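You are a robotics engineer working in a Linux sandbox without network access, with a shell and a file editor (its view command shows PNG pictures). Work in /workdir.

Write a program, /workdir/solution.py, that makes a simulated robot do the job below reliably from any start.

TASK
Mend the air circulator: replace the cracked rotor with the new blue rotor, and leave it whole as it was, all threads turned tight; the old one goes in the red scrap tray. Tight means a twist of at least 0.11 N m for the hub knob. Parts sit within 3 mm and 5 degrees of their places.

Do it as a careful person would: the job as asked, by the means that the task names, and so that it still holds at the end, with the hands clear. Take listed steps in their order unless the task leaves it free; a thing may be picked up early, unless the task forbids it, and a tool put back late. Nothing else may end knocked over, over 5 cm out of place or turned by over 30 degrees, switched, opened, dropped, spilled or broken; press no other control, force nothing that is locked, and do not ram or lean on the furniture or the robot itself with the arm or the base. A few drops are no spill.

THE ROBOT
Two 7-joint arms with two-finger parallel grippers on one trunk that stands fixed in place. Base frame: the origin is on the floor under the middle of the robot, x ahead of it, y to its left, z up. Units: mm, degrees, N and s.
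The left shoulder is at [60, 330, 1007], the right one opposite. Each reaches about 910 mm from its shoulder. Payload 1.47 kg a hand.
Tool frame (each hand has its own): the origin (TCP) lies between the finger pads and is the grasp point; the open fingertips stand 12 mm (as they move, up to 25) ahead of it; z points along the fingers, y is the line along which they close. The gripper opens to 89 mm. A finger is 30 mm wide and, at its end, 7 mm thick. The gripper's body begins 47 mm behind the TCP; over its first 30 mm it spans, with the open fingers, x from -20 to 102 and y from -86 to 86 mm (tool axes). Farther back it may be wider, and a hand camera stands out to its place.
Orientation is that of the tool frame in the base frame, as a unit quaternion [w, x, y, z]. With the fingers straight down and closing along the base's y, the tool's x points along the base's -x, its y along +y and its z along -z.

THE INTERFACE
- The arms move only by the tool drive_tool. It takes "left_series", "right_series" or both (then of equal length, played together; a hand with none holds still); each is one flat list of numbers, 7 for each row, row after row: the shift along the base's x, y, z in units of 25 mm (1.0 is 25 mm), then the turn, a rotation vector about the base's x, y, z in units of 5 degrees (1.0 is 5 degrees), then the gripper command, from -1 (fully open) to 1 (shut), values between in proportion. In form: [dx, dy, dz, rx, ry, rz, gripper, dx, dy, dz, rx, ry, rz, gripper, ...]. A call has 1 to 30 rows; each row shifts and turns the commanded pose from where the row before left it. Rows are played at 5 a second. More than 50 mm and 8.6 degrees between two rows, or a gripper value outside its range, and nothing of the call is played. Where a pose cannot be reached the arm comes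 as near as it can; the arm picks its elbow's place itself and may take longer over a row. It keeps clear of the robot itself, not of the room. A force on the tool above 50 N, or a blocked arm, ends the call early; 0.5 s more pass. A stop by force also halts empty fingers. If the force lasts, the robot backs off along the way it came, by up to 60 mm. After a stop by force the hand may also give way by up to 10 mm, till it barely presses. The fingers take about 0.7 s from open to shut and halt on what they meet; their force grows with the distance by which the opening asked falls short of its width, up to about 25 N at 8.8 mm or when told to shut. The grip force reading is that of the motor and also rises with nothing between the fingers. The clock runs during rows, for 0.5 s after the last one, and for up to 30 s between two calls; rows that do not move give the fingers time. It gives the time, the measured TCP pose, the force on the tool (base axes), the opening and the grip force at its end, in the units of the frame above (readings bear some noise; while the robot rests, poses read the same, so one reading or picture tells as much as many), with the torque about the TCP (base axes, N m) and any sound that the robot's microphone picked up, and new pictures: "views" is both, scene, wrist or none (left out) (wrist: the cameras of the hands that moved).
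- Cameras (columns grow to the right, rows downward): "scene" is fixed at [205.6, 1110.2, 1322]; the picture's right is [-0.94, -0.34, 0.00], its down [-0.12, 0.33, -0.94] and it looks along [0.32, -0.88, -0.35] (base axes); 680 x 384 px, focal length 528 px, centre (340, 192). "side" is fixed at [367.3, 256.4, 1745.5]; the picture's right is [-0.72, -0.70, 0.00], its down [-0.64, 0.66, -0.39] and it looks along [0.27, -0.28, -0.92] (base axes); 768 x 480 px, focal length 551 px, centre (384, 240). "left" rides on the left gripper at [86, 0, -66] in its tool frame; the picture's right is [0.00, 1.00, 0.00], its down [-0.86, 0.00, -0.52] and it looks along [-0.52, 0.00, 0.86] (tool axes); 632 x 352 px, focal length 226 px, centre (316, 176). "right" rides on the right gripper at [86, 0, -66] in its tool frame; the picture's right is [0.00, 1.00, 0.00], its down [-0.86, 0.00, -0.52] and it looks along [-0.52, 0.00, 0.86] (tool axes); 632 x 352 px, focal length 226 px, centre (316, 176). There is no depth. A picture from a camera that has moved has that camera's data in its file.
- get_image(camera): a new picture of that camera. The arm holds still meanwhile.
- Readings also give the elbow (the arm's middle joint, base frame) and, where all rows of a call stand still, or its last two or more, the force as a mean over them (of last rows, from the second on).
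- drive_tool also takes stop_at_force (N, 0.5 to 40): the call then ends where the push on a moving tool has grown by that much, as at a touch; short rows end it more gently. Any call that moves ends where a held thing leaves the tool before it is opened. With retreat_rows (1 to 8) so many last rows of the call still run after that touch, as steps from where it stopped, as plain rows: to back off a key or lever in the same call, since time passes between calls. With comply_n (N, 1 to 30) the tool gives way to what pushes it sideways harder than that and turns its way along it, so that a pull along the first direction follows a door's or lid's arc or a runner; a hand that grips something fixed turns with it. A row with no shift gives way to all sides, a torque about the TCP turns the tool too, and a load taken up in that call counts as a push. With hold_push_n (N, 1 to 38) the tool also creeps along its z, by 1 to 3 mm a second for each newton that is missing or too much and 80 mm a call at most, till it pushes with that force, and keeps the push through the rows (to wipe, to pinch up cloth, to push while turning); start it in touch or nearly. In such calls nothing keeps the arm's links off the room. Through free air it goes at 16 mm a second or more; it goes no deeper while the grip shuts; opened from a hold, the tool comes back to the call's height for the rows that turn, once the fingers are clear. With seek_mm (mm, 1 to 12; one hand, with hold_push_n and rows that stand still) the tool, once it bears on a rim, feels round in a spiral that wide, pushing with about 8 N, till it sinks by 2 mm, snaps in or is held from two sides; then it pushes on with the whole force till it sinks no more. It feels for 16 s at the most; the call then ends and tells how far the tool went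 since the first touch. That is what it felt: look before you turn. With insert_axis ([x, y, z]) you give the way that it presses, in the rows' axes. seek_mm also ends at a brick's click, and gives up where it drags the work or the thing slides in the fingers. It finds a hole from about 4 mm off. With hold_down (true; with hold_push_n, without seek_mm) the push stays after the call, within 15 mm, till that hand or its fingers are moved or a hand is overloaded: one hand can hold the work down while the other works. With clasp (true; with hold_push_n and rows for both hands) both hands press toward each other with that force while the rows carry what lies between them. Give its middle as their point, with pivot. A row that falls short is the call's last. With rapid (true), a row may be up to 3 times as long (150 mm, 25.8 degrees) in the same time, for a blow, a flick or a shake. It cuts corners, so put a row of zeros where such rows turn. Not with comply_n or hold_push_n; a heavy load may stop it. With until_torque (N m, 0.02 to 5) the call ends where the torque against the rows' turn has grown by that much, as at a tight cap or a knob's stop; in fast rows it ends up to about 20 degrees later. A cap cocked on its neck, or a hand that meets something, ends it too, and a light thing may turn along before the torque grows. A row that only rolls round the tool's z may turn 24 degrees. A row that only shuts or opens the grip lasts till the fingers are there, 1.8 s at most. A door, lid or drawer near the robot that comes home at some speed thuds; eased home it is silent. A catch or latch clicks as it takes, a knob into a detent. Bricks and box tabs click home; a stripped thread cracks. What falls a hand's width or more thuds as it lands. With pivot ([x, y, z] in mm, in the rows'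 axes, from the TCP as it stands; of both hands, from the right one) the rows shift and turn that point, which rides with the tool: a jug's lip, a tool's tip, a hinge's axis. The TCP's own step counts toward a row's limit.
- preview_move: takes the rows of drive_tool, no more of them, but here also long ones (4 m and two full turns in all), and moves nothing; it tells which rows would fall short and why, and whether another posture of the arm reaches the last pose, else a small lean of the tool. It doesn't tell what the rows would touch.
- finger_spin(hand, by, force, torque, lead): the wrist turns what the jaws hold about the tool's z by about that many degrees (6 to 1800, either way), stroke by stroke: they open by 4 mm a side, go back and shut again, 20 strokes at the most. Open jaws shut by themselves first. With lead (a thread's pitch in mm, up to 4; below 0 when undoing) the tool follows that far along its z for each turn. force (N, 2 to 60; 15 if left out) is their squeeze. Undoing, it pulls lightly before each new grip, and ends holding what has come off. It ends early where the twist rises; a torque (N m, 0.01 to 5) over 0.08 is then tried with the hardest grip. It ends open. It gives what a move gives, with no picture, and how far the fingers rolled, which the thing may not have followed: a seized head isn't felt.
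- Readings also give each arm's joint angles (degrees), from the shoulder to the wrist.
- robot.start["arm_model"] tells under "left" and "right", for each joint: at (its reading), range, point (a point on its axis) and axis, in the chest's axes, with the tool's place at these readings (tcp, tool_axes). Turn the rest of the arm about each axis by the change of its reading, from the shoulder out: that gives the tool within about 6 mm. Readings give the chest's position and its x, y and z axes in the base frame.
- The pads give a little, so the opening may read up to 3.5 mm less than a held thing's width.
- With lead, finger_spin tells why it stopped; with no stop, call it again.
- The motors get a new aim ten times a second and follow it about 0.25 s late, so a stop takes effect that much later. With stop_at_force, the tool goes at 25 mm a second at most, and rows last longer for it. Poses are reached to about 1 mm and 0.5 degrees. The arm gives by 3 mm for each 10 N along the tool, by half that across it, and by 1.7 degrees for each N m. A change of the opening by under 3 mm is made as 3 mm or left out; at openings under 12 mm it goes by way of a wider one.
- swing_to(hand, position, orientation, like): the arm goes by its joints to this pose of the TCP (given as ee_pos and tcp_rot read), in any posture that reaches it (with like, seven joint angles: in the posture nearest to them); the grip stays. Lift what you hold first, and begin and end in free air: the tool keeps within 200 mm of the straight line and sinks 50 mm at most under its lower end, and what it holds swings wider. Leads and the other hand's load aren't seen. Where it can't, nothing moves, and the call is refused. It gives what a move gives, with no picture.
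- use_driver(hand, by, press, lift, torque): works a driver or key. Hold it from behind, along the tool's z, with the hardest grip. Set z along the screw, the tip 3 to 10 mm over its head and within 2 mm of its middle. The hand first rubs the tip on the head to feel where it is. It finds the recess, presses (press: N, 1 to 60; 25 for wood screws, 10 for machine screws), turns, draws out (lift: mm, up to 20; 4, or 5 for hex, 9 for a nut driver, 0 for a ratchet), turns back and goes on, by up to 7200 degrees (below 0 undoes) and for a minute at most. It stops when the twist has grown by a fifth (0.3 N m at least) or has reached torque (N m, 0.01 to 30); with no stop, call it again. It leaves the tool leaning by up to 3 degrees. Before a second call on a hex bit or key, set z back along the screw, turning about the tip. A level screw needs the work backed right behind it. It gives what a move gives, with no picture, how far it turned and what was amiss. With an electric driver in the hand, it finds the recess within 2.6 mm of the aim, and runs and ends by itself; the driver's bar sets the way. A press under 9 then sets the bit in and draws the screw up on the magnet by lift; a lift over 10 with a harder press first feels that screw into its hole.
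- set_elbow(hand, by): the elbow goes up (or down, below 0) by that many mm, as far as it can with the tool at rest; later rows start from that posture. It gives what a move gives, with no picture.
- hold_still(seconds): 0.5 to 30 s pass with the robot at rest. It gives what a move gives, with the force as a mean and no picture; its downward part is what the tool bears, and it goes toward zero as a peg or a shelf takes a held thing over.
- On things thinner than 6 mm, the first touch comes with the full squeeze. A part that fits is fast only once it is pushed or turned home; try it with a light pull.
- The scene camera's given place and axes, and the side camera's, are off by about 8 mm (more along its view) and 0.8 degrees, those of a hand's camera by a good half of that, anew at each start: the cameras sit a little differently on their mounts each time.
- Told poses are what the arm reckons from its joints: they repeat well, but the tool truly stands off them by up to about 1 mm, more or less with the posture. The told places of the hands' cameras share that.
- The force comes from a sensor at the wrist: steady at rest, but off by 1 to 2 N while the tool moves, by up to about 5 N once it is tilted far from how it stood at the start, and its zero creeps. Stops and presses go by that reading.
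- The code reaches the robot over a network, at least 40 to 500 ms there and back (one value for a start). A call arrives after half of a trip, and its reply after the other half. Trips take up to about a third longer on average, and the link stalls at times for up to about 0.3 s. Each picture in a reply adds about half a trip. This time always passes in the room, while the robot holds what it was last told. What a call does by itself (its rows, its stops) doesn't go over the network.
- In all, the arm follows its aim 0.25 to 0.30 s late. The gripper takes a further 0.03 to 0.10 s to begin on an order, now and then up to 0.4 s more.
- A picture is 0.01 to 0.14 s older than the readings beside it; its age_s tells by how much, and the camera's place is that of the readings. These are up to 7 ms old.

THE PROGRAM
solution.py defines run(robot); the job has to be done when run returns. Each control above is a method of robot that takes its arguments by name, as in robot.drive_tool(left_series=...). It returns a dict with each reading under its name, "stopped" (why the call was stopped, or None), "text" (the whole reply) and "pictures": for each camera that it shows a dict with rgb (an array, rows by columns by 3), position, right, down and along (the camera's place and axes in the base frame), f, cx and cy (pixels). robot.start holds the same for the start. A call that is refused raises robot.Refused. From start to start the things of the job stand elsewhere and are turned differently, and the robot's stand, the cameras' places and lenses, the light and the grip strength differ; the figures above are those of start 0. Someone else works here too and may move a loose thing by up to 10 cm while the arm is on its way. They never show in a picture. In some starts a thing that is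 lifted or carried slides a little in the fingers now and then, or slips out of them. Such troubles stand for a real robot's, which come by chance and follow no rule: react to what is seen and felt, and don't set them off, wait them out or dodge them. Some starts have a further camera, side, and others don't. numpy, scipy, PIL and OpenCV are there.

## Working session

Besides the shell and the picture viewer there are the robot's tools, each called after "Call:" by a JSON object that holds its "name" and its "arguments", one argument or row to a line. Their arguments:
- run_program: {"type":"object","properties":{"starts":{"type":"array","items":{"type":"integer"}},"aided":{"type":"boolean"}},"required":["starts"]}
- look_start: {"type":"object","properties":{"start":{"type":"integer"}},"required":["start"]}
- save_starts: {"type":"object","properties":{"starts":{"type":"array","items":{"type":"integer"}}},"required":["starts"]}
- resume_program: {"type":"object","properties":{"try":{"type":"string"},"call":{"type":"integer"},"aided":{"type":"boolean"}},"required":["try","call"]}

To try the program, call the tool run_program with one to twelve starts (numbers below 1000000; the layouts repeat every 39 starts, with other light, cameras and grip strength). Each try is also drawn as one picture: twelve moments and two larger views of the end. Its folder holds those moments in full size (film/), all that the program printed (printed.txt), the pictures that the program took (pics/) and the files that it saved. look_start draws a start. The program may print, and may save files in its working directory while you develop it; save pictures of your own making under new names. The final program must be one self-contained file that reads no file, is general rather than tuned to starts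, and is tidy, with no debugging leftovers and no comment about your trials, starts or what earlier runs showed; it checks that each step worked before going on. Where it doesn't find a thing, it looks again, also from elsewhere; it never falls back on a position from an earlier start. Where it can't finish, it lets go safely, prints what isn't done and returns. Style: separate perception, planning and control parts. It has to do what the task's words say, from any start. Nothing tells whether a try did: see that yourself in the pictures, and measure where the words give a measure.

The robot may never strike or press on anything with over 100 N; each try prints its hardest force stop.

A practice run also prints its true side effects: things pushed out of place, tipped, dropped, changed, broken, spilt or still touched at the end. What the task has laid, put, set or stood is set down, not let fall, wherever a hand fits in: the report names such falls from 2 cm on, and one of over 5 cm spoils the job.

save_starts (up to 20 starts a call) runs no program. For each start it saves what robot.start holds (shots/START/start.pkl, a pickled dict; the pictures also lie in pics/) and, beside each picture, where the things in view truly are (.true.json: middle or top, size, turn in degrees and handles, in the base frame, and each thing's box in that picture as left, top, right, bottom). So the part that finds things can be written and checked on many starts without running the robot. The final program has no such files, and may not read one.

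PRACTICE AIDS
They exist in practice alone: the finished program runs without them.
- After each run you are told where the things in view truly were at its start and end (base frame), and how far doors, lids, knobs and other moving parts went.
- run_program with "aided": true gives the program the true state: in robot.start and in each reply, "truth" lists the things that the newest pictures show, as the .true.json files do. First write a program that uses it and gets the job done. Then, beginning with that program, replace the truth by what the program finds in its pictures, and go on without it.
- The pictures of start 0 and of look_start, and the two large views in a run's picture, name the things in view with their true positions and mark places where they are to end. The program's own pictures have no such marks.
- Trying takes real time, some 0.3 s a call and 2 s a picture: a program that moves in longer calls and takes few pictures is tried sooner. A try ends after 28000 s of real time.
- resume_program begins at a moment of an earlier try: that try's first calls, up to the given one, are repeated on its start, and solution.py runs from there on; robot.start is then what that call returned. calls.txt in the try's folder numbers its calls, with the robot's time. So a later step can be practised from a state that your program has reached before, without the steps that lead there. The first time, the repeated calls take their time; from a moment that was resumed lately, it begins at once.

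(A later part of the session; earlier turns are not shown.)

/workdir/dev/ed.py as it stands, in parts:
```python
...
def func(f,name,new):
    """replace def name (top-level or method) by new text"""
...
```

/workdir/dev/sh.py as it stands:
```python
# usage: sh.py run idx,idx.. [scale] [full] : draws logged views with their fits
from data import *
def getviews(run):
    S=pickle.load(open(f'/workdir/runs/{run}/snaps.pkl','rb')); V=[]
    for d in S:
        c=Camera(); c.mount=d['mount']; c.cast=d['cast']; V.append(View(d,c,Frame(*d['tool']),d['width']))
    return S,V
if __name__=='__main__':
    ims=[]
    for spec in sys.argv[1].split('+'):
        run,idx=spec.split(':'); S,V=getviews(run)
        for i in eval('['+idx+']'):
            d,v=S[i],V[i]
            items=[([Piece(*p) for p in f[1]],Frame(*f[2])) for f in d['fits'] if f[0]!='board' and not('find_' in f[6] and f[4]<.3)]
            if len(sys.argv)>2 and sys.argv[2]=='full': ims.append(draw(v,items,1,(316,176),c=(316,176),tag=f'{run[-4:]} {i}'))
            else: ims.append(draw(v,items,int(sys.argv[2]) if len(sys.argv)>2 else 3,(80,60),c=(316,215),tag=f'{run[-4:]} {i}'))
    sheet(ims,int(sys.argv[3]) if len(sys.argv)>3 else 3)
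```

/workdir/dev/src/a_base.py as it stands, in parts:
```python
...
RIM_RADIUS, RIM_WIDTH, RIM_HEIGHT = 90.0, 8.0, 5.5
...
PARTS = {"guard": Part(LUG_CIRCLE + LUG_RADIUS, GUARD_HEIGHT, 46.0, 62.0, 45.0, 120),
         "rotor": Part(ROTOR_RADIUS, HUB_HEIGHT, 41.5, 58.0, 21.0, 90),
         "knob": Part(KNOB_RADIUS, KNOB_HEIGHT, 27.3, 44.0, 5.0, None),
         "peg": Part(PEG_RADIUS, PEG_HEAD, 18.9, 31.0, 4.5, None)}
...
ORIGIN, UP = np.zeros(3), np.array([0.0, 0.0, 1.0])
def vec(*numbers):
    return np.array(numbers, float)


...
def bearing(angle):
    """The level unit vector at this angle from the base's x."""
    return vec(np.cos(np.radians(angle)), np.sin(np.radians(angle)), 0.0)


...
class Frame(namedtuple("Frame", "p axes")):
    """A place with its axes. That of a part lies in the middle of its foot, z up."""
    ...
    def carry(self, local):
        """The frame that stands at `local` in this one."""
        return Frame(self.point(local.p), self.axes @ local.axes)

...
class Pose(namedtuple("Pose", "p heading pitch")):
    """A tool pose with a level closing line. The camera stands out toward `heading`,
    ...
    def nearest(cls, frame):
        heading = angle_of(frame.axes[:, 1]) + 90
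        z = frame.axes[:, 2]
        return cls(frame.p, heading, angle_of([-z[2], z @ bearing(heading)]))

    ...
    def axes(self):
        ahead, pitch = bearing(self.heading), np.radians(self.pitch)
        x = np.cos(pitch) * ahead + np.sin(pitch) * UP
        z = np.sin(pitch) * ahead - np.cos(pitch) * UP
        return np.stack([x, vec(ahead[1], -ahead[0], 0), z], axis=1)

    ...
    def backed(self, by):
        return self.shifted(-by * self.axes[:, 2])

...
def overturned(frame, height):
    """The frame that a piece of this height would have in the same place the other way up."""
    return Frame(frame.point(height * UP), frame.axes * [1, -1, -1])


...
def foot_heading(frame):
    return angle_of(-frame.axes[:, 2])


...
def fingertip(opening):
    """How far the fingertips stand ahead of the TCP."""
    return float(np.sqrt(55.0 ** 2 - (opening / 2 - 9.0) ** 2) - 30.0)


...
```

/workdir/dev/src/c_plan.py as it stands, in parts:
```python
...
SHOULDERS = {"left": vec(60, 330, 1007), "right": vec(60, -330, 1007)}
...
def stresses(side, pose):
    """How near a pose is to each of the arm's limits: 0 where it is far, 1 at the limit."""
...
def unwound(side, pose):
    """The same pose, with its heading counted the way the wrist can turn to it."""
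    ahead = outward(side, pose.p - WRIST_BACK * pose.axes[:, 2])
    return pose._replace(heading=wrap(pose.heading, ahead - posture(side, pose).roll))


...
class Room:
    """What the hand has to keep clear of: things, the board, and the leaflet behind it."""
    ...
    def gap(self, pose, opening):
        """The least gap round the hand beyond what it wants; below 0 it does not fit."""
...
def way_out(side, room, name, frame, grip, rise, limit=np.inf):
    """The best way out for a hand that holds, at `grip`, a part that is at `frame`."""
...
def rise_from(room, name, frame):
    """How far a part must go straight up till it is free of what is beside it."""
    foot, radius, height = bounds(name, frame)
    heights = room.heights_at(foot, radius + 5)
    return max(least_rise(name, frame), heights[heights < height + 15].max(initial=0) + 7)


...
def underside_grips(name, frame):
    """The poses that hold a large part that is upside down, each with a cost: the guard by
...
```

Call:
{"name": "run_program", "arguments": {
  "starts": [224,225,226,227,228,229,230,231,232,233,234,235],
  "aided": true
}}

```text
start 224: the program ran to its end; ended at 1115 s after 360 calls; force stops 0; side effects: none; picture: runs/041_start224/film.png
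truly, at the start (base frame, mm): circulator motor middle [678.0, -213.0, 807.0], turned -115.0 degrees; new blue rotor middle [608.0, 72.0, 757.0], turned -91.0 degrees; wire guard middle [678.0, -213.0, 878.0], turned -115.0 degrees; hub knob middle [666.0, -207.0, 873.0], turned -115.0 degrees; guard peg middle [760.0, -251.0, 858.0], turned -115.0 degrees; guard peg middle [657.0, -103.0, 858.0], turned -115.0 degrees; guard peg middle [580.0, -266.0, 858.0], turned -115.0 degrees; cracked rotor middle [666.0, -207.0, 847.0], turned -115.0 degrees; scrap top [761.0, 234.0, 746.0], turned -91.0 degrees
truly, at the end (base frame, mm): circulator motor middle [678.0, -213.0, 807.0], turned -115.0 degrees; new blue rotor middle [666.0, -207.0, 847.0], turned 155.0 degrees; wire guard middle [678.0, -213.0, 878.0], turned -115.0 degrees; hub knob middle [666.0, -207.0, 873.0], turned -120.0 degrees; guard peg middle [760.0, -251.0, 858.0], turned -115.0 degrees; guard peg middle [657.0, -103.0, 858.0], turned -116.0 degrees; guard peg middle [581.0, -266.0, 859.0], turned -98.0 degrees; cracked rotor middle [762.0, 233.0, 761.0], turned -40.0 degrees; scrap top [761.0, 234.0, 746.0], turned -91.0 degrees
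fit the new rotor: the right hand lost what it held
fit the new rotor: the new rotor is not where it was
fit the guard: the right hand lost what it held
The circulator is mended.

start 225: the program ran to its end; ended at 1053 s after 377 calls; force stops 0; side effects: none; picture: runs/041_start225/film.png
truly, at the start (base frame, mm): circulator motor middle [667.0, -224.0, 807.0], turned -116.0 degrees; new blue rotor middle [529.0, 128.0, 757.0], turned -104.0 degrees; wire guard middle [667.0, -224.0, 878.0], turned -116.0 degrees; hub knob middle [655.0, -218.0, 873.0], turned -116.0 degrees; guard peg middle [749.0, -262.0, 858.0], turned -116.0 degrees; guard peg middle [647.0, -114.0, 858.0], turned -116.0 degrees; guard peg middle [569.0, -276.0, 858.0], turned -116.0 degrees; cracked rotor middle [655.0, -218.0, 847.0], turned -116.0 degrees; scrap top [720.0, 225.0, 746.0], turned -90.0 degrees; red scrap tray middle [720.0, 225.0, 758.0], turned -90.0 degrees; blue job board middle [650.0, -110.0, 743.0], turned -90.0 degrees
truly, at the end (base frame, mm): circulator motor middle [668.0, -224.0, 807.0], turned -116.0 degrees; new blue rotor middle [656.0, -217.0, 847.0], turned -115.0 degrees; wire guard middle [668.0, -223.0, 878.0], turned -116.0 degrees; hub knob middle [655.0, -218.0, 873.0], turned -117.0 degrees; guard peg middle [749.0, -263.0, 858.0], turned -118.0 degrees; guard peg middle [647.0, -114.0, 858.0], turned -114.0 degrees; guard peg middle [569.0, -276.0, 858.0], turned -117.0 degrees; cracked rotor middle [720.0, 224.0, 761.0], turned -117.0 degrees; scrap top [720.0, 225.0, 746.0], turned -90.0 degrees
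take off the old rotor: the right hand lost what it held
fit the new rotor: the right hand lost what it held
fit the guard: the right hand lost what it held
The circulator is mended.

start 226: the program ran to its end; ended at 1012 s after 317 calls; force stops 0; side effects: none; picture: runs/041_start226/film.png
truly, at the start (base frame, mm): circulator motor middle [696.0, -140.0, 807.0], turned -66.0 degrees; new blue rotor middle [618.0, 112.0, 757.0], turned -90.0 degrees; wire guard middle [696.0, -140.0, 878.0], turned -66.0 degrees; hub knob middle [683.0, -146.0, 873.0], turned -66.0 degrees; guard peg middle [778.0, -104.0, 858.0], turned -66.0 degrees; guard peg middle [599.0, -84.0, 858.0], turned -66.0 degrees; guard peg middle [671.0, -249.0, 858.0], turned -66.0 degrees; cracked rotor middle [683.0, -146.0, 847.0], turned -66.0 degrees; scrap top [770.0, 275.0, 746.0], turned -90.0 degrees
truly, at the end (base frame, mm): circulator motor middle [695.0, -141.0, 807.0], turned -66.0 degrees; new blue rotor middle [682.0, -146.0, 847.0], turned -156.0 degrees; wire guard middle [695.0, -141.0, 878.0], turned -67.0 degrees; hub knob middle [682.0, -146.0, 873.0], turned -60.0 degrees; guard peg middle [778.0, -105.0, 858.0], turned -66.0 degrees; guard peg middle [598.0, -84.0, 858.0], turned -93.0 degrees; guard peg middle [671.0, -250.0, 858.0], turned -67.0 degrees; cracked rotor middle [770.0, 275.0, 761.0], turned -84.0 degrees; scrap top [770.0, 275.0, 746.0], turned -90.0 degrees
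take off the old rotor: the right hand lost what it held
fit the new rotor: the right hand lost what it held
The circulator is mended.

start 227: the program ran to its end; ended at 1072 s after 358 calls; force stops 0; side effects: none; picture: runs/041_start227/film.png
truly, at the start (base frame, mm): circulator motor middle [673.0, -145.0, 807.0], turned -95.0 degrees; new blue rotor middle [614.0, 71.0, 757.0], turned -90.0 degrees; wire guard middle [673.0, -145.0, 878.0], turned -95.0 degrees; hub knob middle [659.0, -143.0, 873.0], turned -95.0 degrees; guard peg middle [763.0, -153.0, 858.0], turned -95.0 degrees; guard peg middle [616.0, -49.0, 858.0], turned -95.0 degrees; guard peg middle [599.0, -228.0, 858.0], turned -95.0 degrees; cracked rotor middle [659.0, -143.0, 847.0], turned -95.0 degrees; scrap top [765.0, 235.0, 746.0], turned -90.0 degrees
truly, at the end (base frame, mm): circulator motor middle [671.0, -145.0, 807.0], turned -96.0 degrees; new blue rotor middle [657.0, -143.0, 847.0], turned -96.0 degrees; wire guard middle [671.0, -144.0, 878.0], turned -96.0 degrees; hub knob middle [657.0, -144.0, 873.0], turned 77.0 degrees; guard peg middle [761.0, -154.0, 858.0], turned -96.0 degrees; guard peg middle [615.0, -49.0, 858.0], turned -96.0 degrees; guard peg middle [597.0, -228.0, 858.0], turned -96.0 degrees; cracked rotor middle [764.0, 233.0, 761.0], turned -166.0 degrees; scrap top [765.0, 235.0, 746.0], turned -90.0 degrees
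take off the guard: the right hand lost what it held
fit the new rotor: the right hand lost what it held
put the old rotor in the scrap tray: the left hand lost what it held
The circulator is mended.

start 228: the program ran to its end; ended at 1024 s after 339 calls; force stops 0; side effects: none; picture: runs/041_start228/film.png
truly, at the start (base frame, mm): circulator motor middle [719.0, -213.0, 807.0], turned -105.0 degrees; new blue rotor middle [564.0, 150.0, 757.0], turned 165.0 degrees; wire guard middle [719.0, -213.0, 878.0], turned -105.0 degrees; hub knob middle [706.0, -209.0, 873.0], turned -105.0 degrees; guard peg middle [806.0, -237.0, 858.0], turned -105.0 degrees; guard peg middle [680.0, -109.0, 858.0], turned -105.0 degrees; guard peg middle [632.0, -282.0, 858.0], turned -105.0 degrees; cracked rotor middle [706.0, -209.0, 847.0], turned -105.0 degrees; scrap top [765.0, 233.0, 746.0], turned -90.0 degrees
truly, at the end (base frame, mm): circulator motor middle [720.0, -213.0, 807.0], turned -106.0 degrees; new blue rotor middle [707.0, -209.0, 847.0], turned 164.0 degrees; wire guard middle [720.0, -213.0, 878.0], turned -106.0 degrees; hub knob middle [707.0, -209.0, 873.0], turned -25.0 degrees; guard peg middle [807.0, -237.0, 858.0], turned -102.0 degrees; guard peg middle [681.0, -108.0, 858.0], turned -107.0 degrees; guard peg middle [632.0, -282.0, 858.0], turned -106.0 degrees; cracked rotor middle [765.0, 232.0, 761.0], turned -120.0 degrees; scrap top [765.0, 233.0, 746.0], turned -90.0 degrees
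take off the old rotor: the right hand lost what it held
fit the guard: the right hand lost what it held
The circulator is mended.

start 229: the program ran to its end; ended at 985 s after 302 calls; force stops 0; side effects: none; picture: runs/041_start229/film.png
truly, at the start (base frame, mm): circulator motor middle [567.0, -177.0, 807.0], turned -77.0 degrees; new blue rotor middle [518.0, 112.0, 757.0], turned -90.0 degrees; wire guard middle [567.0, -177.0, 878.0], turned -77.0 degrees; hub knob middle [553.0, -180.0, 873.0], turned -77.0 degrees; guard peg middle [655.0, -156.0, 858.0], turned -77.0 degrees; guard peg middle [482.0, -104.0, 858.0], turned -77.0 degrees; guard peg middle [524.0, -280.0, 858.0], turned -77.0 degrees; cracked rotor middle [553.0, -180.0, 847.0], turned -77.0 degrees; scrap top [670.0, 275.0, 746.0], turned -90.0 degrees; blue job board middle [600.0, -60.0, 743.0], turned -90.0 degrees
truly, at the end (base frame, mm): circulator motor middle [567.0, -176.0, 807.0], turned -77.0 degrees; new blue rotor middle [554.0, -179.0, 847.0], turned -77.0 degrees; wire guard middle [568.0, -176.0, 878.0], turned -77.0 degrees; hub knob middle [553.0, -179.0, 873.0], turned -82.0 degrees; guard peg middle [655.0, -155.0, 858.0], turned -85.0 degrees; guard peg middle [482.0, -104.0, 858.0], turned -77.0 degrees; guard peg middle [524.0, -279.0, 858.0], turned -152.0 degrees; cracked rotor middle [671.0, 275.0, 761.0], turned -107.0 degrees; scrap top [670.0, 275.0, 746.0], turned -90.0 degrees
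take off the guard: the right hand lost what it held
The circulator is mended.

start 230: the program ran to its end; ended at 947 s after 295 calls; force stops 0; side effects: none; picture: runs/041_start230/film.png
truly, at the start (base frame, mm): circulator motor middle [668.0, -107.0, 807.0], turned -97.0 degrees; new blue rotor middle [502.0, 197.0, 757.0], turned 140.0 degrees; wire guard middle [668.0, -107.0, 878.0], turned -97.0 degrees; hub knob middle [654.0, -106.0, 873.0], turned -97.0 degrees; guard peg middle [757.0, -118.0, 858.0], turned -97.0 degrees; guard peg middle [613.0, -10.0, 858.0], turned -97.0 degrees; guard peg middle [592.0, -189.0, 858.0], turned -97.0 degrees; cracked rotor middle [654.0, -106.0, 847.0], turned -97.0 degrees; scrap top [706.0, 292.0, 746.0], turned -91.0 degrees
truly, at the end (base frame, mm): circulator motor middle [668.0, -108.0, 807.0], turned -97.0 degrees; new blue rotor middle [654.0, -106.0, 847.0], turned 84.0 degrees; wire guard middle [668.0, -108.0, 878.0], turned -96.0 degrees; guard peg middle [757.0, -118.0, 858.0], turned -95.0 degrees; guard peg middle [613.0, -10.0, 858.0], turned -98.0 degrees; guard peg middle [592.0, -189.0, 858.0], turned -97.0 degrees; cracked rotor middle [706.0, 291.0, 761.0], turned -66.0 degrees; scrap top [706.0, 292.0, 746.0], turned -91.0 degrees
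take off the guard: the right hand lost what it held
The circulator is mended.

start 231: the program ran to its end; ended at 1357 s after 430 calls; force stops 0; side effects: none; picture: runs/041_start231/film.png
truly, at the start (base frame, mm): circulator motor middle [612.0, -223.0, 807.0], turned -103.0 degrees; new blue rotor middle [509.0, 154.0, 757.0], turned 23.0 degrees; wire guard middle [612.0, -223.0, 878.0], turned -103.0 degrees; hub knob middle [598.0, -220.0, 873.0], turned -103.0 degrees; guard peg middle [700.0, -243.0, 858.0], turned -103.0 degrees; guard peg middle [568.0, -121.0, 858.0], turned -103.0 degrees; guard peg middle [528.0, -296.0, 858.0], turned -103.0 degrees; cracked rotor middle [598.0, -220.0, 847.0], turned -103.0 degrees; scrap top [708.0, 320.0, 746.0], turned -90.0 degrees; blue job board middle [638.0, -15.0, 743.0], turned -90.0 degrees
truly, at the end (base frame, mm): circulator motor middle [613.0, -226.0, 807.0], turned -104.0 degrees; new blue rotor middle [600.0, -223.0, 847.0], turned -12.0 degrees; wire guard middle [613.0, -226.0, 878.0], turned -104.0 degrees; hub knob middle [599.0, -223.0, 873.0], turned -130.0 degrees; guard peg middle [700.0, -248.0, 858.0], turned 94.0 degrees; guard peg middle [570.0, -123.0, 858.0], turned -104.0 degrees; guard peg middle [527.0, -298.0, 858.0], turned -105.0 degrees; cracked rotor middle [709.0, 319.0, 761.0], turned -21.0 degrees; scrap top [708.0, 320.0, 746.0], turned -90.0 degrees
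take off the guard: the right hand lost what it held
take off the guard: the guard does not come to stand
take off the old rotor: the right hand lost what it held
fit the new rotor: the right hand lost what it held
fit the new rotor: the new rotor is not where it was
press the pegs home: the third peg does not snap home
The circulator is mended.

start 232: the program ran to its end; ended at 1009 s after 322 calls; force stops 0; side effects: none; picture: runs/041_start232/film.png
truly, at the start (base frame, mm): circulator motor middle [589.0, -134.0, 807.0], turned -69.0 degrees; new blue rotor middle [475.0, 230.0, 757.0], turned 84.0 degrees; wire guard middle [589.0, -134.0, 878.0], turned -69.0 degrees; hub knob middle [576.0, -139.0, 873.0], turned -69.0 degrees; guard peg middle [674.0, -102.0, 858.0], turned -69.0 degrees; guard peg middle [496.0, -73.0, 858.0], turned -69.0 degrees; guard peg middle [560.0, -241.0, 858.0], turned -69.0 degrees; cracked rotor middle [576.0, -139.0, 847.0], turned -69.0 degrees; scrap top [656.0, 298.0, 746.0], turned -90.0 degrees; blue job board middle [584.0, -37.0, 743.0], turned -90.0 degrees
truly, at the end (base frame, mm): circulator motor middle [588.0, -135.0, 807.0], turned -69.0 degrees; new blue rotor middle [575.0, -139.0, 847.0], turned 22.0 degrees; wire guard middle [588.0, -135.0, 878.0], turned -69.0 degrees; hub knob middle [575.0, -140.0, 873.0], turned -60.0 degrees; guard peg middle [672.0, -102.0, 858.0], turned -68.0 degrees; guard peg middle [494.0, -74.0, 858.0], turned -69.0 degrees; guard peg middle [558.0, -243.0, 858.0], turned -65.0 degrees; cracked rotor middle [656.0, 298.0, 761.0], turned 37.0 degrees; scrap top [656.0, 298.0, 746.0], turned -90.0 degrees
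take off the guard: the right hand lost what it held
fit the new rotor: the right hand lost what it held
The circulator is mended.

start 233: the program ran to its end; ended at 713 s after 226 calls; force stops 0; side effects: wf worn was dropped, not set down; picture: runs/041_start233/film.png
truly, at the start (base frame, mm): circulator motor middle [694.0, -158.0, 807.0], turned -76.0 degrees; new blue rotor middle [614.0, 53.0, 757.0], turned -90.0 degrees; wire guard middle [694.0, -158.0, 878.0], turned -76.0 degrees; hub knob middle [681.0, -162.0, 873.0], turned -76.0 degrees; guard peg middle [782.0, -136.0, 858.0], turned -76.0 degrees; guard peg middle [608.0, -87.0, 858.0], turned -76.0 degrees; guard peg middle [653.0, -262.0, 858.0], turned -76.0 degrees; cracked rotor middle [681.0, -162.0, 847.0], turned -76.0 degrees; scrap top [766.0, 216.0, 746.0], turned -90.0 degrees
truly, at the end (base frame, mm): circulator motor middle [694.0, -159.0, 807.0], turned -76.0 degrees; new blue rotor middle [615.0, 52.0, 758.0], turned -89.0 degrees; wire guard middle [712.0, -392.0, 770.0], turned -76.0 degrees; hub knob middle [584.0, -502.0, 753.0], turned -107.0 degrees; guard peg middle [562.0, -270.0, 760.0], turned 0.0 degrees; guard peg middle [562.0, -320.0, 760.0], turned -36.0 degrees; guard peg middle [562.0, -370.0, 760.0], turned -146.0 degrees; cracked rotor middle [680.0, 36.0, 761.0], turned 54.0 degrees; scrap top [766.0, 216.0, 746.0], turned -90.0 degrees
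truly, parts that move: brown carton back bottom flap turns from 90 (shut) to 0 (open) degrees: 0 at the start, 0 to 0 on the way, 0 at the end
take off the guard: the right hand lost what it held
take off the old rotor: the right hand lost what it held
take off the old rotor: no hand can get at the old rotor as it lies
take off the old rotor: no hand can get at the old rotor as it lies
take off the old rotor: no hand can get at the old rotor as it lies
take off the old rotor: no hand can get at the old rotor as it lies
take off the old rotor: no hand can get at the old rotor as it lies
take off the old rotor: no hand can get at the old rotor as it lies
take off the old rotor: no hand can get at the old rotor as it lies
Not done: take off the old rotor; fit the new rotor; screw the knob tight; fit the guard; press the pegs home; put the old rotor in the scrap tray

start 234: the program ran to its end; ended at 1057 s after 294 calls; force stops 0; side effects: none; picture: runs/041_start234/film.png
truly, at the start (base frame, mm): circulator motor middle [685.0, -179.0, 807.0], turned -93.0 degrees; new blue rotor middle [508.0, 117.0, 757.0], turned 53.0 degrees; wire guard middle [685.0, -179.0, 878.0], turned -93.0 degrees; hub knob middle [671.0, -178.0, 873.0], turned -93.0 degrees; guard peg middle [774.0, -184.0, 858.0], turned -93.0 degrees; guard peg middle [624.0, -85.0, 858.0], turned -93.0 degrees; guard peg middle [613.0, -265.0, 858.0], turned -93.0 degrees; cracked rotor middle [671.0, -178.0, 847.0], turned -93.0 degrees; scrap top [715.0, 263.0, 746.0], turned -91.0 degrees; blue job board middle [638.0, -70.0, 743.0], turned -91.0 degrees; red scrap tray middle [715.0, 263.0, 758.0], turned -91.0 degrees
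truly, at the end (base frame, mm): circulator motor middle [684.0, -179.0, 807.0], turned -94.0 degrees; new blue rotor middle [670.0, -178.0, 847.0], turned -3.0 degrees; wire guard middle [683.0, -179.0, 878.0], turned -94.0 degrees; hub knob middle [670.0, -178.0, 873.0], turned -91.0 degrees; guard peg middle [774.0, -186.0, 858.0], turned -94.0 degrees; guard peg middle [625.0, -84.0, 858.0], turned -94.0 degrees; guard peg middle [611.0, -264.0, 858.0], turned -95.0 degrees; cracked rotor middle [715.0, 263.0, 761.0], turned 26.0 degrees; scrap top [715.0, 263.0, 746.0], turned -91.0 degrees
take off the guard: the right hand lost what it held
The circulator is mended.

start 235: the program ran to its end; ended at 1084 s after 339 calls; force stops 0; side effects: none; picture: runs/041_start235/film.png
truly, at the start (base frame, mm): circulator motor middle [629.0, -258.0, 807.0], turned -53.0 degrees; new blue rotor middle [563.0, 79.0, 757.0], turned -91.0 degrees; wire guard middle [629.0, -258.0, 878.0], turned -53.0 degrees; hub knob middle [618.0, -266.0, 873.0], turned -53.0 degrees; guard peg middle [701.0, -203.0, 858.0], turned -53.0 degrees; guard peg middle [522.0, -226.0, 858.0], turned -53.0 degrees; guard peg middle [631.0, -369.0, 858.0], turned -53.0 degrees; cracked rotor middle [618.0, -266.0, 847.0], turned -53.0 degrees; scrap top [717.0, 241.0, 746.0], turned -91.0 degrees; blue job board middle [643.0, -94.0, 743.0], turned -91.0 degrees
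truly, at the end (base frame, mm): circulator motor middle [628.0, -257.0, 807.0], turned -52.0 degrees; new blue rotor middle [617.0, -266.0, 847.0], turned -46.0 degrees; wire guard middle [629.0, -256.0, 878.0], turned -52.0 degrees; hub knob middle [618.0, -265.0, 873.0], turned -44.0 degrees; guard peg middle [699.0, -201.0, 858.0], turned -81.0 degrees; guard peg middle [521.0, -227.0, 859.0], turned -62.0 degrees; guard peg middle [632.0, -368.0, 858.0], turned -52.0 degrees; cracked rotor middle [717.0, 239.0, 761.0], turned 9.0 degrees; scrap top [717.0, 241.0, 746.0], turned -91.0 degrees
take off the guard: the right hand lost what it held
fit the new rotor: the right hand lost what it held
The circulator is mended.
```

```bash
cd /workdir/dev; export OMP_NUM_THREADS=1 OPENBLAS_NUM_THREADS=1; grep -n "INJECT\|!!!!!\|fallen\|truth" ../runs/041_start233/log.txt | head -12 | cut -c1-200; grep "LOOK" ../runs/041_start233/log.txt | tail -5; echo; awk '/===== fit the new rotor/,0' ../runs/041_start235/log.txt | grep "=====\|INJECT\|fit new rotor\|spin\|put_on_shaft\|start_knob" | grep -v find_ | cut -c1-230; ls ../runs/041_start235
```

```text
103: 167.6 INJECT guard 8
107: 173.8 !!!!! the right hand lost what it held
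121: 198.3    fallen guard 0.60/709 at [693.8, -159.9, 879.0] tilt 0
122: 198.3    fallen guard 0.51/558 at [693.8, -159.8, 828.7] tilt 180
123: 198.3    truth [([694.0, -159.0, 878.0], 0)]
182: 480.5 INJECT old rotor 3
186: 485.9 !!!!! the right hand lost what it held
199: 507.4    fallen old rotor 0.69/645 at [680.1, 34.6, 763.3] tilt 168
200: 507.4    fallen old rotor 0.39/363 at [680.8, 33.5, 770.3] tilt 12
201: 507.4    truth [([680.0, 36.0, 761.0], 167)]
214: 540.1    fallen old rotor 0.68/640 at [680.0, 34.6, 763.4] tilt 168
215: 540.1    fallen old rotor 0.42/371 at [680.7, 33.4, 770.3] tilt 12
 681.1 LOOK 57 views_round<track_down<search
 684.6 LOOK 58 views_round<track_down<search
 688.0 LOOK 59 views_round<track_down<search
 697.0 LOOK 60 views_round<track_down<search
 700.5 LOOK 61 views_round<track_down<search

 526.2 ===== fit the new rotor
 534.6    fit new rotor fit_near<see 0.62/286 moved [-0.1, -0.4, -0.4] 0.2 err [-1.2, 0.0, -0.7] yaw 0.3 tilt 0.0/0
 541.2 INJECT new rotor 5
 590.9    fit new rotor fit_near<see 0.67/314 moved [-0.3, -0.3, -0.1] 0.0 err [-0.9, -0.7, -1.0] yaw -0.3 tilt 0.3/0
 603.5    fit new rotor fit_held<see_held 0.61/270 moved [-0.5, 0.2, -0.2] 0.5 err [-0.7, 0.0, -0.7] yaw -0.0 tilt 0.5/0
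 603.5    fit new rotor fit_held<see_held 0.61/270 moved [-0.0, 0.0, -0.0] 0.0 err [-0.8, 0.0, -0.7] yaw -0.0 tilt 0.4/0
 610.2    fit new rotor fit_near<see 0.68/309 moved [-0.1, -0.3, -0.8] 0.1 err [-1.7, -0.5, -1.0] yaw -0.1 tilt 0.0/0
 617.4    fit new rotor fit_near<see 0.64/303 moved [0.1, 0.2, -0.7] 0.0 err [-1.6, -0.3, -1.0] yaw -0.1 tilt 0.0/0
 629.8 LOOK 39 see_held<line_up<put_on_shaft
 629.8    fit new rotor fit_held<see_held 0.54/238 moved [-0.5, 0.4, -1.3] 0.3 err [-0.9, -0.0, -0.5] yaw -0.2 tilt 0.4/0
 629.8    fit new rotor fit_held<see_held 0.54/240 moved [-0.1, 0.0, -0.1] 0.1 err [-0.9, -0.0, -0.6] yaw -0.2 tilt 0.4/0
 633.0 r drive<move<insert<put_on_shaft  [616.9, -265.6, 923.1] [37.0, 0.0] F [0.0, -0.0, -0.0] w 42.2 
 638.9 r drive<insert<put_on_shaft<fit_rotor {'stop_at_force': 4} [617.3, -265.6, 876.8] [37.0, 0.0] F [0.0, 0.0, 0.0] w 41.5 ['stopped in row 25 (right hand): TOUCH']
 640.3 r drive<open<let_go<put_on_shaft  [617.3, -265.6, 876.8] [37.0, 0.0] F [0.0, 0.0, 0.0] w 57.5 
 641.7 r drive<move<let_go<put_on_shaft  [616.8, -266.0, 902.5] [37.0, 0.0] F [0.0, 0.0, -0.0] w 57.5 
 641.7 LOOK 40 put_on_shaft<fit_rotor<st
 641.7    fit motor see<put_on_shaft 0.75/201 moved [-0.4, -0.5, -0.2] 0.1 err [-1.0, 0.4, -0.4] yaw 0.7 tilt 0.0/0
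 641.7    fit new rotor fit_near<see 0.60/277 moved [0.3, -0.4, -0.8] 5.8 err [-1.7, -0.8, -1.0] yaw 0.5 tilt 0.0/0
 641.7 ===== screw the knob tight
 660.6 LOOK 42 see_held<line_up<start_knob
 663.8 r drive<move<insert<start_knob  [616.9, -265.5, 907.2] [0.0, -0.0] F [0.0, 0.0, -0.0] w 26.9 
 665.8 r drive<insert<start_knob<screw_knob {'stop_at_force': 4} [617.2, -265.1, 899.5] [0.0, 0.0] F [3.0, 1.0, 0.0] w 26.9 ['stopped in row 6 (right hand): TOUCH']
 669.7 r drive<press<start_knob<screw_knob {'hold_push_n': 4, 'comply_n': 2} [617.5, -265.1, 899.1] [250.0, -0.0] F [2.0, 1.0, 4.0] w 26.9 
 671.3 r drive<tug<start_knob<screw_knob {'stop_at_force': 3} [617.5, -265.1, 899.1] [250.0, -0.0] F [2.0, 0.0, 1.0] w 26.9 ['stopped in row 4 (right hand): TOUCH']
 734.1 r spin<spin_knob<screw_knob<st {'by': 1800, 'force': 25, 'lead': 1.5, 'torque': 0.24} [618.0, -265.3, 896.5] [200.0, -1.0] F [-0.0, 0.0, 0.0] w 41.1 ['fingers rolled: 950.0', 'strokes: 6']
 797.1 r spin<spin_knob<screw_knob<st {'by': 1800, 'force': 25, 'lead': 1.5, 'torque': 0.24} [616.9, -265.7, 894.2] [200.0, -0.0] F [0.0, 0.0, 0.0] w 41.1 ['fingers rolled: 900.0', 'strokes: 6']
 832.6 r spin<spin_knob<screw_knob<st {'by': 1800, 'force': 25, 'lead': 1.5, 'torque': 0.24} [617.3, -265.6, 894.0] [-21.0, 0.0] F [0.0, 0.0, 0.0] w 41.5 ['fingers rolled: 193.0', 'strokes: 4', 'stopped: the twist at the wrist ros
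 833.8 ===== fit the guard
 865.4 ===== press the pegs home
1010.1 ===== put the old rotor in the scrap tray
calls.txt
film
film.png
log.txt
pics
printed.txt
snaps.pkl
solution.py
```

```bash
cd /workdir/dev; awk '/===== press the pegs/,0' ../runs/041_start231/log.txt | grep -v "travel\|LOOK" | cut -c1-220 | head -70
```

```text
1096.8 ===== press the pegs home
1110.1 r drive<grasp<pick_up<take {'stop_at_force': 8} [564.2, -395.2, 797.0] [74.0, 60.0] F [2.0, 0.0, 0.0] w 30.7 
1110.1    fit peg fit_near<see 0.60/41 moved [-0.5, -1.9, 0.3] 2.4 err [1.2, -3.8, 1.8] tilt 90.0/90
1112.0 r drive<move<grasp<pick_up  [563.5, -396.8, 797.2] [74.0, 60.0] F [2.0, 0.0, 0.0] w 30.7 
1114.2 r drive<grasp<pick_up<take {'stop_at_force': 5} [563.8, -397.6, 770.5] [74.0, 60.0] F [2.0, 0.0, 0.0] w 30.7 
1116.0 r drive<shut<grasp<pick_up  [563.8, -397.6, 770.5] [74.0, 60.0] F [2.0, 0.0, 0.0] w 18.9 
1118.0 r drive<lift<pick_up<take {'stop_at_force': 16} [563.4, -397.0, 797.2] [74.0, 60.0] F [2.0, 0.0, 0.0] w 18.9 
1125.6    fit peg fit_held<see_held 0.36/17 moved [-0.1, 1.4, -1.0] 0.1 err [1.6, 2.1, 2.1] tilt 2.3/3
1125.6    fit fan see<line_up 0.46/91 moved [-0.7, 0.3, -0.4] 0.1 err [2.3, -1.3, 0.9] yaw -0.5 tilt 0.0/0
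1127.5 r drive<move<hover<line_up  [568.4, -103.3, 909.9] [101.0, -30.0] F [0.0, 0.0, -0.0] w 18.9 
1128.9 r drive<move<insert<fit_peg  [568.3, -103.3, 907.1] [101.0, -30.0] F [0.0, 0.0, -0.0] w 18.9 
1131.0 r drive<insert<fit_peg<fit_pegs {'stop_at_force': 4} [568.1, -103.1, 899.7] [101.0, -30.0] F [0.0, 0.0, 0.0] w 18.9 ['stopped in row 7 (right hand): TOUCH']
1133.4 r drive<press<insert<fit_peg {'hold_push_n': 8.0, 'comply_n': 2} [568.3, -102.9, 895.6] [101.0, -30.0] F [-3.0, 0.0, 8.0] w 18.9 
1150.4 r drive<press<insert<fit_peg {'hold_push_n': 8.0, 'seek_mm': 4} [565.2, -105.8, 892.9] [104.0, -30.0] F [1.0, 5.0, 10.0] w 18.9 ['the right tool went since the first touch: [-2.9, -3.0, -2.5]']
1152.8 r drive<press<insert<fit_peg {'hold_push_n': 8.0, 'comply_n': 2} [565.5, -105.6, 892.9] [104.0, -31.0] F [-0.0, 2.0, 8.0] w 18.9 
1154.7 r drive<open<let_go<fit_peg  [565.4, -105.5, 892.8] [104.0, -31.0] F [0.0, 0.0, -0.0] w 30.7 
1156.1 r drive<move<let_go<fit_peg  [563.8, -107.7, 912.8] [104.0, -30.0] F [0.0, 0.0, -0.0] w 30.7 
1157.5 r drive<move<let_go<fit_peg  [566.0, -105.7, 919.1] [104.0, -31.0] F [0.0, 0.0, -0.0] w 30.7 
1164.1 r drive<grasp<pick_up<take {'stop_at_force': 8} [571.2, -121.1, 910.9] [101.0, -0.0] F [0.0, 1.0, -0.0] w 30.7 
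1164.1    fit fan see<grasp 0.60/114 moved [0.5, -0.2, 0.6] 0.3 err [2.8, -1.4, 1.8] yaw -0.2 tilt 0.0/0
1166.1 r drive<move<grasp<pick_up  [571.3, -121.0, 911.0] [101.0, -0.0] F [0.0, 1.0, -0.0] w 30.7 
1168.1 r drive<grasp<pick_up<take {'stop_at_force': 5} [571.3, -121.7, 890.1] [101.0, -0.0] F [0.0, 1.0, -0.0] w 30.7 
1169.7 r drive<shut<grasp<pick_up  [570.5, -122.0, 889.7] [101.0, -0.0] F [-2.0, 0.0, 0.0] w 19.2 
1171.5 r drive<lift<pick_up<take {'stop_at_force': 16} [571.8, -121.5, 911.8] [101.0, -0.0] F [0.0, 0.0, -1.0] w 19.2 
1177.3    fit peg fit_held<see_held 0.35/16 moved [0.1, -0.1, 0.0] 0.1 err [0.3, -1.0, 0.4] tilt 0.1/2
1177.3    fit fan see<line_up 0.57/130 moved [-0.6, -0.1, 0.1] 0.3 err [2.2, -1.6, 1.3] yaw -0.5 tilt 0.0/0
1179.2 r drive<move<hover<line_up  [701.5, -245.9, 908.0] [-8.0, 0.0] F [0.0, 0.0, -0.0] w 19.2 
1180.6 r drive<move<insert<fit_peg  [701.2, -245.7, 904.6] [-8.0, 0.0] F [0.0, 1.0, -0.0] w 19.2 
1182.7 r drive<insert<fit_peg<fit_pegs {'stop_at_force': 4} [701.3, -245.8, 897.2] [-8.0, -0.0] F [0.0, 1.0, -0.0] w 18.9 ['stopped in row 7 (right hand): TOUCH']
1185.1 r drive<press<insert<fit_peg {'hold_push_n': 8.0, 'comply_n': 2} [701.1, -245.0, 894.5] [-8.0, 0.0] F [-0.0, 1.0, 4.0] w 18.9 
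1202.3 r drive<press<insert<fit_peg {'hold_push_n': 8.0, 'seek_mm': 4} [702.5, -244.3, 888.5] [-8.0, 0.0] F [-0.0, -6.0, 7.0] w 18.9 ['the right tool went since the first touch: [1.3, 0.6, -5.8]']
1204.7 r drive<press<insert<fit_peg {'hold_push_n': 8.0, 'comply_n': 2} [702.3, -244.6, 888.5] [-8.0, 1.0] F [2.0, -2.0, 7.0] w 18.9 
1207.1 r drive<press<press_home<fit_peg {'hold_push_n': 20.0, 'comply_n': 2} [703.2, -244.8, 884.2] [-8.0, 1.0] F [-1.0, -0.0, 19.0] w 18.9 ['heard: snap']
1208.7 r drive<press<press_home<fit_peg {'hold_push_n': 2, 'comply_n': 2} [703.2, -244.8, 884.2] [-8.0, 0.0] F [6.0, 0.0, 2.0] w 18.9 
1210.5 r drive<open<let_go<fit_peg  [703.2, -244.8, 884.2] [-8.0, 0.0] F [0.0, 0.0, -0.0] w 30.7 
1211.9 r drive<move<let_go<fit_peg  [700.4, -244.2, 906.5] [-8.0, -0.0] F [0.0, 0.0, -1.0] w 30.7 
1213.3 r drive<move<let_go<fit_peg  [702.9, -244.2, 909.8] [-8.0, -0.0] F [0.0, 0.0, -1.0] w 30.7 
1226.8 r drive<grasp<pick_up<take {'stop_at_force': 8} [501.1, -158.0, 807.4] [120.0, -30.0] F [0.0, 0.0, -0.0] w 30.7 
1226.8    fit peg see<grasp 0.40/22 moved [0.2, 1.0, 1.4] 0.0 err [1.0, 0.6, 2.1] tilt 0.0/0
1228.7 r drive<move<grasp<pick_up  [500.6, -156.9, 807.5] [120.0, -30.0] F [0.0, 0.0, -0.0] w 30.7 
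1230.7 r drive<grasp<pick_up<take {'stop_at_force': 5} [501.1, -156.7, 787.7] [120.0, -30.0] F [0.0, 0.0, -0.0] w 30.7 
1232.3 r drive<shut<grasp<pick_up  [500.8, -157.2, 787.6] [120.0, -30.0] F [-0.0, -0.0, -0.0] w 19.2 
1234.1 r drive<lift<pick_up<take {'stop_at_force': 16} [500.6, -157.3, 809.3] [120.0, -30.0] F [0.0, 0.0, -1.0] w 19.2 
1239.2    fit peg fit_held<see_held 0.16/8 moved [0.4, -1.1, 1.0] 0.0 err [1.9, -1.4, 1.4] tilt 0.1/2
1239.2    fit fan see<line_up 0.45/106 moved [2.8, -0.8, -0.0] 1.0 err [2.1, -0.2, 1.2] yaw -0.5 tilt 0.0/0
1241.1 r drive<move<hover<line_up  [570.1, -114.9, 907.8] [102.0, -30.0] F [0.0, 0.0, -0.0] w 19.2 
1242.5 r drive<move<insert<fit_peg  [570.0, -114.8, 904.6] [102.0, -30.0] F [-0.0, 0.0, -0.0] w 19.2 
1244.5 r drive<insert<fit_peg<fit_pegs {'stop_at_force': 4} [570.0, -114.3, 896.7] [102.0, -30.0] F [-0.0, 1.0, -0.0] w 19.2 ['stopped in row 6 (right hand): TOUCH']
1246.9 r drive<press<insert<fit_peg {'hold_push_n': 8.0, 'comply_n': 2} [570.1, -114.0, 890.6] [102.0, -30.0] F [-3.0, -1.0, 7.0] w 19.2 
1249.3 r drive<press<press_home<fit_peg {'hold_push_n': 20.0, 'comply_n': 2} [569.1, -113.9, 885.0] [102.0, -30.0] F [-3.0, -1.0, 19.0] w 18.9 ['heard: snap']
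1251.0 r drive<press<press_home<fit_peg {'hold_push_n': 2, 'comply_n': 2} [568.9, -114.0, 885.1] [102.0, -30.0] F [2.0, 1.0, 3.0] w 18.9 
1252.8 r drive<open<let_go<fit_peg  [568.9, -114.0, 885.1] [102.0, -30.0] F [-0.0, 0.0, -0.0] w 30.7 
1254.2 r drive<move<let_go<fit_peg  [567.1, -115.1, 908.5] [102.0, -30.0] F [-0.0, 0.0, -1.0] w 30.7 
1255.6 r drive<move<let_go<fit_peg  [569.6, -114.5, 910.9] [102.0, -30.0] F [0.0, 0.0, -1.0] w 30.7 
1265.6 r drive<grasp<pick_up<take {'stop_at_force': 8} [495.0, -209.0, 805.5] [150.0, -42.0] F [1.0, 0.0, 0.0] w 30.7 
1265.6    fit peg see<grasp 0.61/34 moved [0.1, 0.7, 0.1] 0.0 err [1.9, -0.6, 0.9] tilt 0.0/0
1267.4 r drive<move<grasp<pick_up  [494.8, -208.9, 805.5] [150.0, -42.0] F [1.0, 0.0, -0.0] w 30.7 
1269.4 r drive<grasp<pick_up<take {'stop_at_force': 5} [495.1, -208.0, 785.1] [150.0, -42.0] F [1.0, 0.0, -0.0] w 30.7 
1270.8 r drive<shut<grasp<pick_up  [494.6, -208.6, 785.2] [150.0, -42.0] F [-0.0, -2.0, 0.0] w 19.2 
1272.6 r drive<lift<pick_up<take {'stop_at_force': 16} [494.7, -208.2, 806.6] [150.0, -42.0] F [1.0, 0.0, -0.0] w 19.2 
1285.0    fit peg fit_held<see_held 0.33/16 moved [0.7, 0.9, 1.6] 0.2 err [1.4, 0.1, 2.7] tilt 0.4/2
1285.0    fit fan see<line_up 0.35/105 moved [-0.7, -1.8, 0.4] 0.4 err [1.4, -1.9, 1.7] yaw -0.1 tilt 0.0/0
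1287.0 r drive<move<hover<line_up  [526.3, -308.2, 905.4] [234.0, -42.0] F [2.0, 1.0, -0.0] w 19.2 
1288.5 r drive<move<insert<fit_peg  [526.6, -307.1, 902.2] [234.0, -42.0] F [2.0, 1.0, -0.0] w 19.2 
1289.9 r drive<move<insert<fit_peg  [526.7, -308.4, 901.8] [233.0, -42.0] F [2.0, 1.0, -0.0] w 19.2 
1291.7 r drive<insert<fit_peg<fit_pegs {'stop_at_force': 4} [525.9, -308.0, 894.9] [233.0, -42.0] F [0.0, 1.0, 0.0] w 19.2 ['stopped in row 5 (right hand): TOUCH']
1294.2 r drive<press<insert<fit_peg {'hold_push_n': 8.0, 'comply_n': 2} [525.8, -308.0, 888.7] [233.0, -42.0] F [0.0, 1.0, 6.0] w 18.9 
1296.5 r drive<press<press_home<fit_peg {'hold_push_n': 20.0, 'comply_n': 2} [525.6, -308.3, 884.3] [234.0, -43.0] F [-1.0, 1.0, 20.0] w 18.9 
1298.9 r drive<press<press_home<fit_peg {'hold_push_n': 23.0, 'comply_n': 2} [525.3, -308.6, 884.1] [234.0, -43.0] F [-0.0, 0.0, 23.0] w 18.9 
1300.5 r drive<press<press_home<fit_peg {'hold_push_n': 2, 'comply_n': 2} [525.4, -308.4, 884.4] [233.0, -42.0] F [5.0, 0.0, 3.0] w 18.9 
```

```bash
cd /workdir/runs; for d in 02[5-9]* 03* 041*; do [ -f $d/log.txt ] && grep -A2 "LOOK.* put_on_shaft<fit_rotor" $d/log.txt | grep "fit new rotor" | sed -E 's/.*moved \[[^]]*\] ([0-9.]+) .*/\1/' ; done | sort -n | tr '\n' ' '; echo; cd ../dev; export OMP_NUM_THREADS=1 OPENBLAS_NUM_THREADS=1; python sh.py 041_start233:57,58,60,61 full 2; sed -n 172,192p src/e_skill.py
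```

```text
0.0 0.1 0.1 0.1 0.1 0.1 0.2 0.2 0.2 0.2 0.2 0.3 0.3 0.3 0.4 0.4 0.4 0.4 0.4 0.4 0.4 0.5 0.5 0.5 0.5 0.5 0.6 0.6 0.6 0.7 0.7 0.8 0.8 1.0 5.8 
                raise Trouble("the circulator is not where it was")
            if name in ("motor", "guard") + PEGS:
                return bench.frames()[name]
            reach = 2.5
        frame = bench.frames()[name]
        in_socket = name in PEGS and frame.tilt < 45 and name not in bench.awry
        found = (fit(view, pieces_of(name)[:1], frame, 2.0, WELL_KNOWN) if in_socket
                 else fit_near(view, pieces_of(name), frame, reach))
        if not sound(found):
            if in_socket or name in bench.awry:   # it may be half hidden: the grip will tell
                return frame
            bench.astray.add(name)
            raise Trouble(f"the {name} is not where it was")
        seen = Frame(vec(*found.frame.p[:2], frame.p[2]), found.frame.axes)
        if name in bench.loose:
            bench.loose[name] = seen
        return seen

    def see_held(self, arm):
        """Look how the load sits in the hand. Gives the picture, with the load left out."""
        view = arm.look()
```

View /workdir/dev/m1.png

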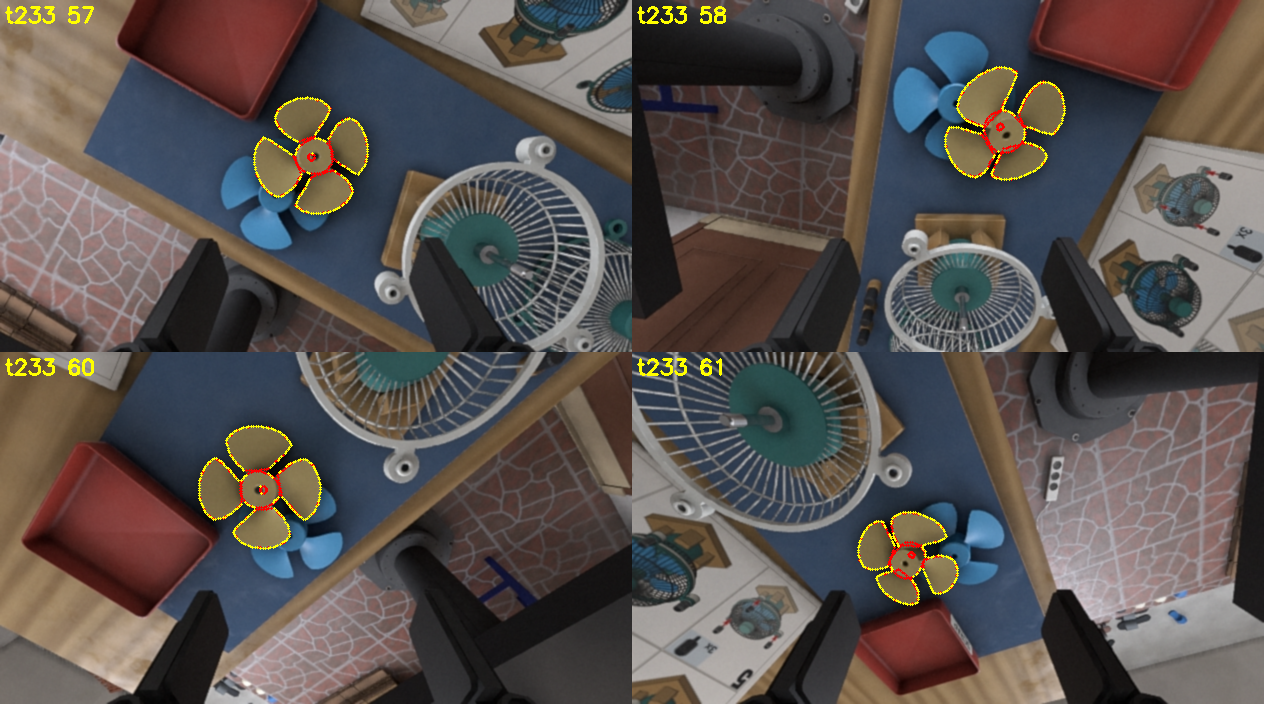

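```bash
cd /workdir/dev; export OMP_NUM_THREADS=1 OPENBLAS_NUM_THREADS=1; cat > t31.py <<'E'
from sh import *
S,V=getviews('041_start233')
i=[k for k,d in enumerate(S) if 'fallen' in d][-1]; r=S[i]['fallen']
fr={k:Frame(*f) for k,f in r['frames'].items()}; board=Frame(*[f[2] for d in S for f in d['fits'] if f[0]=='board'][-1]); board=board._replace(p=vec(*board.p[:2],fr['motor'].p[2]))
f=[Frame(*f[2]) for f in S[i]['fits'] if f[6]=='fallen'][0]
room=Room(board,[(k,v) for k,v in fr.items() if k!='old rotor'])
print(f.p,f.tilt,foot_heading(f),rise_from(room,'old rotor',f))
for h in range(-22,338,90): print(h,overturned(f,0).carry(Pose(ORIGIN,h,0).frame).axes[2,1])
for c,g in underside_grips('old rotor',f):
    for side in SHOULDERS:
        gg=unwound(side,g); print(side,round(c,1),gg,stresses(side,gg),room.gap(gg,58),way_out(side,room,'old rotor',f,g,rise_from(room,'old rotor',f)).cost)
E
python t31.py
```

```text
[681.88  31.91 777.97] 167.94089310481036 -56.74889724803395 35.61436979219695
-22 -0.001527002661340903
68 0.20891506627477566
158 0.001527002661340953
248 -0.20891506627477566
left 0.0 Pose(p=array([683.86,  28.9 , 794.82]), heading=122.84156476482258, pitch=12.058807858364009) [1.37 0.   0.   0.   0.58 0.  ] 9.340461577354086 inf
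right 0.0 Pose(p=array([683.86,  28.9 , 794.82]), heading=122.84156476482258, pitch=12.058807858364009) [1.09 0.   0.   0.   0.   0.  ] 9.340461577354086 inf
left 0.0 Pose(p=array([683.86,  28.9 , 794.82]), heading=-57.158435235177436, pitch=-12.058807858364009) [1.37 0.   0.   0.   0.   0.  ] -5.8531826957858755 inf
right 0.0 Pose(p=array([683.86,  28.9 , 794.82]), heading=-57.158435235177436, pitch=-12.058807858364009) [1.09 0.   0.   0.   0.   0.  ] -5.8531826957858755 inf
```

```bash
cd /workdir/dev; export OMP_NUM_THREADS=1 OPENBLAS_NUM_THREADS=1; python - <<'E'
from ed import *
func('c_plan.py','underside_grips','''def underside_grips(name, frame):
    """The poses that hold a large part that is upside down, each with a cost: the guard by
    its rim between the lugs, a rotor by the end of its hub where the blades leave room."""
    if name == "guard":
        width = RIM_WIDTH
        tips = [Pose((RIM_RADIUS - width / 2) * bearing(angle) - 12 * UP, angle + turn, pitch)
                for angle in range(0, 360, 10) if 25 < angle % 120 < 95
                for turn in (90, -90) for pitch in (0, 15)]
    else:
        width = PARTS["rotor"].width
        tips = [Pose((abs(pitch) / 12 - 6.5) * UP, heading, pitch)
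                for heading in range(-22, 338, 90) for pitch in (0, 6, -6, 12, -12)]
    grips = []
    for tip in tips:
        hold = overturned(frame, 0).carry(tip.backed(fingertip(width)).frame)
        if abs(hold.axes[2, 1]) < 0.18:   # the closing line is about level
            grips.append((10 * abs(hold.axes[2, 1]) + abs(tip.pitch) / 12, Pose.nearest(hold)))
    return grips
''')
E
python t31.py | cut -c1-200 | grep right; python mkres.py 041_start233 1 4 5; sh build.sh dev/dbg.py dev/res.py
```

```text
right 0.0 Pose(p=array([683.86,  28.9 , 794.82]), heading=122.84156476482258, pitch=12.058807858364009) [1.09 0.   0.   0.   0.   0.  ] 9.340461577354086 inf
right 0.5 Pose(p=array([685.22,  26.79, 794.66]), heading=122.84156476482264, pitch=18.05881389815983) [1.16 0.   0.   0.   0.   0.  ] 8.31811380084605 inf
right 0.5 Pose(p=array([682.59,  30.87, 795.7 ]), heading=122.84156476482258, pitch=6.058801222106621) [1.04 0.   0.   0.   0.   0.  ] 11.318293429706419 inf
right 1.0 Pose(p=array([686.53,  24.76, 794.26]), heading=122.84156476482258, pitch=24.058819077525765) [1.25 0.   0.   0.   0.   0.  ] 5.585125292041846 inf
right 1.0 Pose(p=array([681.3 ,  32.87, 796.32]), heading=122.84156476482258, pitch=0.05879427942438447) [1.01 0.   0.   0.   0.   0.  ] 13.024710841176454 inf
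right 0.0 Pose(p=array([683.86,  28.9 , 794.82]), heading=-57.158435235177436, pitch=-12.058807858364009) [1.09 0.   0.   0.   0.   0.  ] -5.8531826957858755 inf
right 0.5 Pose(p=array([682.59,  30.87, 795.7 ]), heading=-57.15843523517742, pitch=-6.05880122210662) [1.04 0.   0.   0.   0.   0.  ] 1.9672360089937388 inf
right 0.5 Pose(p=array([685.22,  26.79, 794.66]), heading=-57.15843523517742, pitch=-18.05881389815983) [1.16 0.   0.   0.   0.   0.  ] -8.0 inf
right 1.0 Pose(p=array([681.3 ,  32.87, 796.32]), heading=-57.15843523517742, pitch=-0.05879427942438484) [1.01 0.   0.   0.   0.   0.  ] 8.47413109790526 inf
right 1.0 Pose(p=array([686.53,  24.76, 794.26]), heading=-57.15843523517742, pitch=-24.058819077525765) [1.25 0.   0.   0.   0.   0.  ] -8.0 inf
old rotor call 144
```

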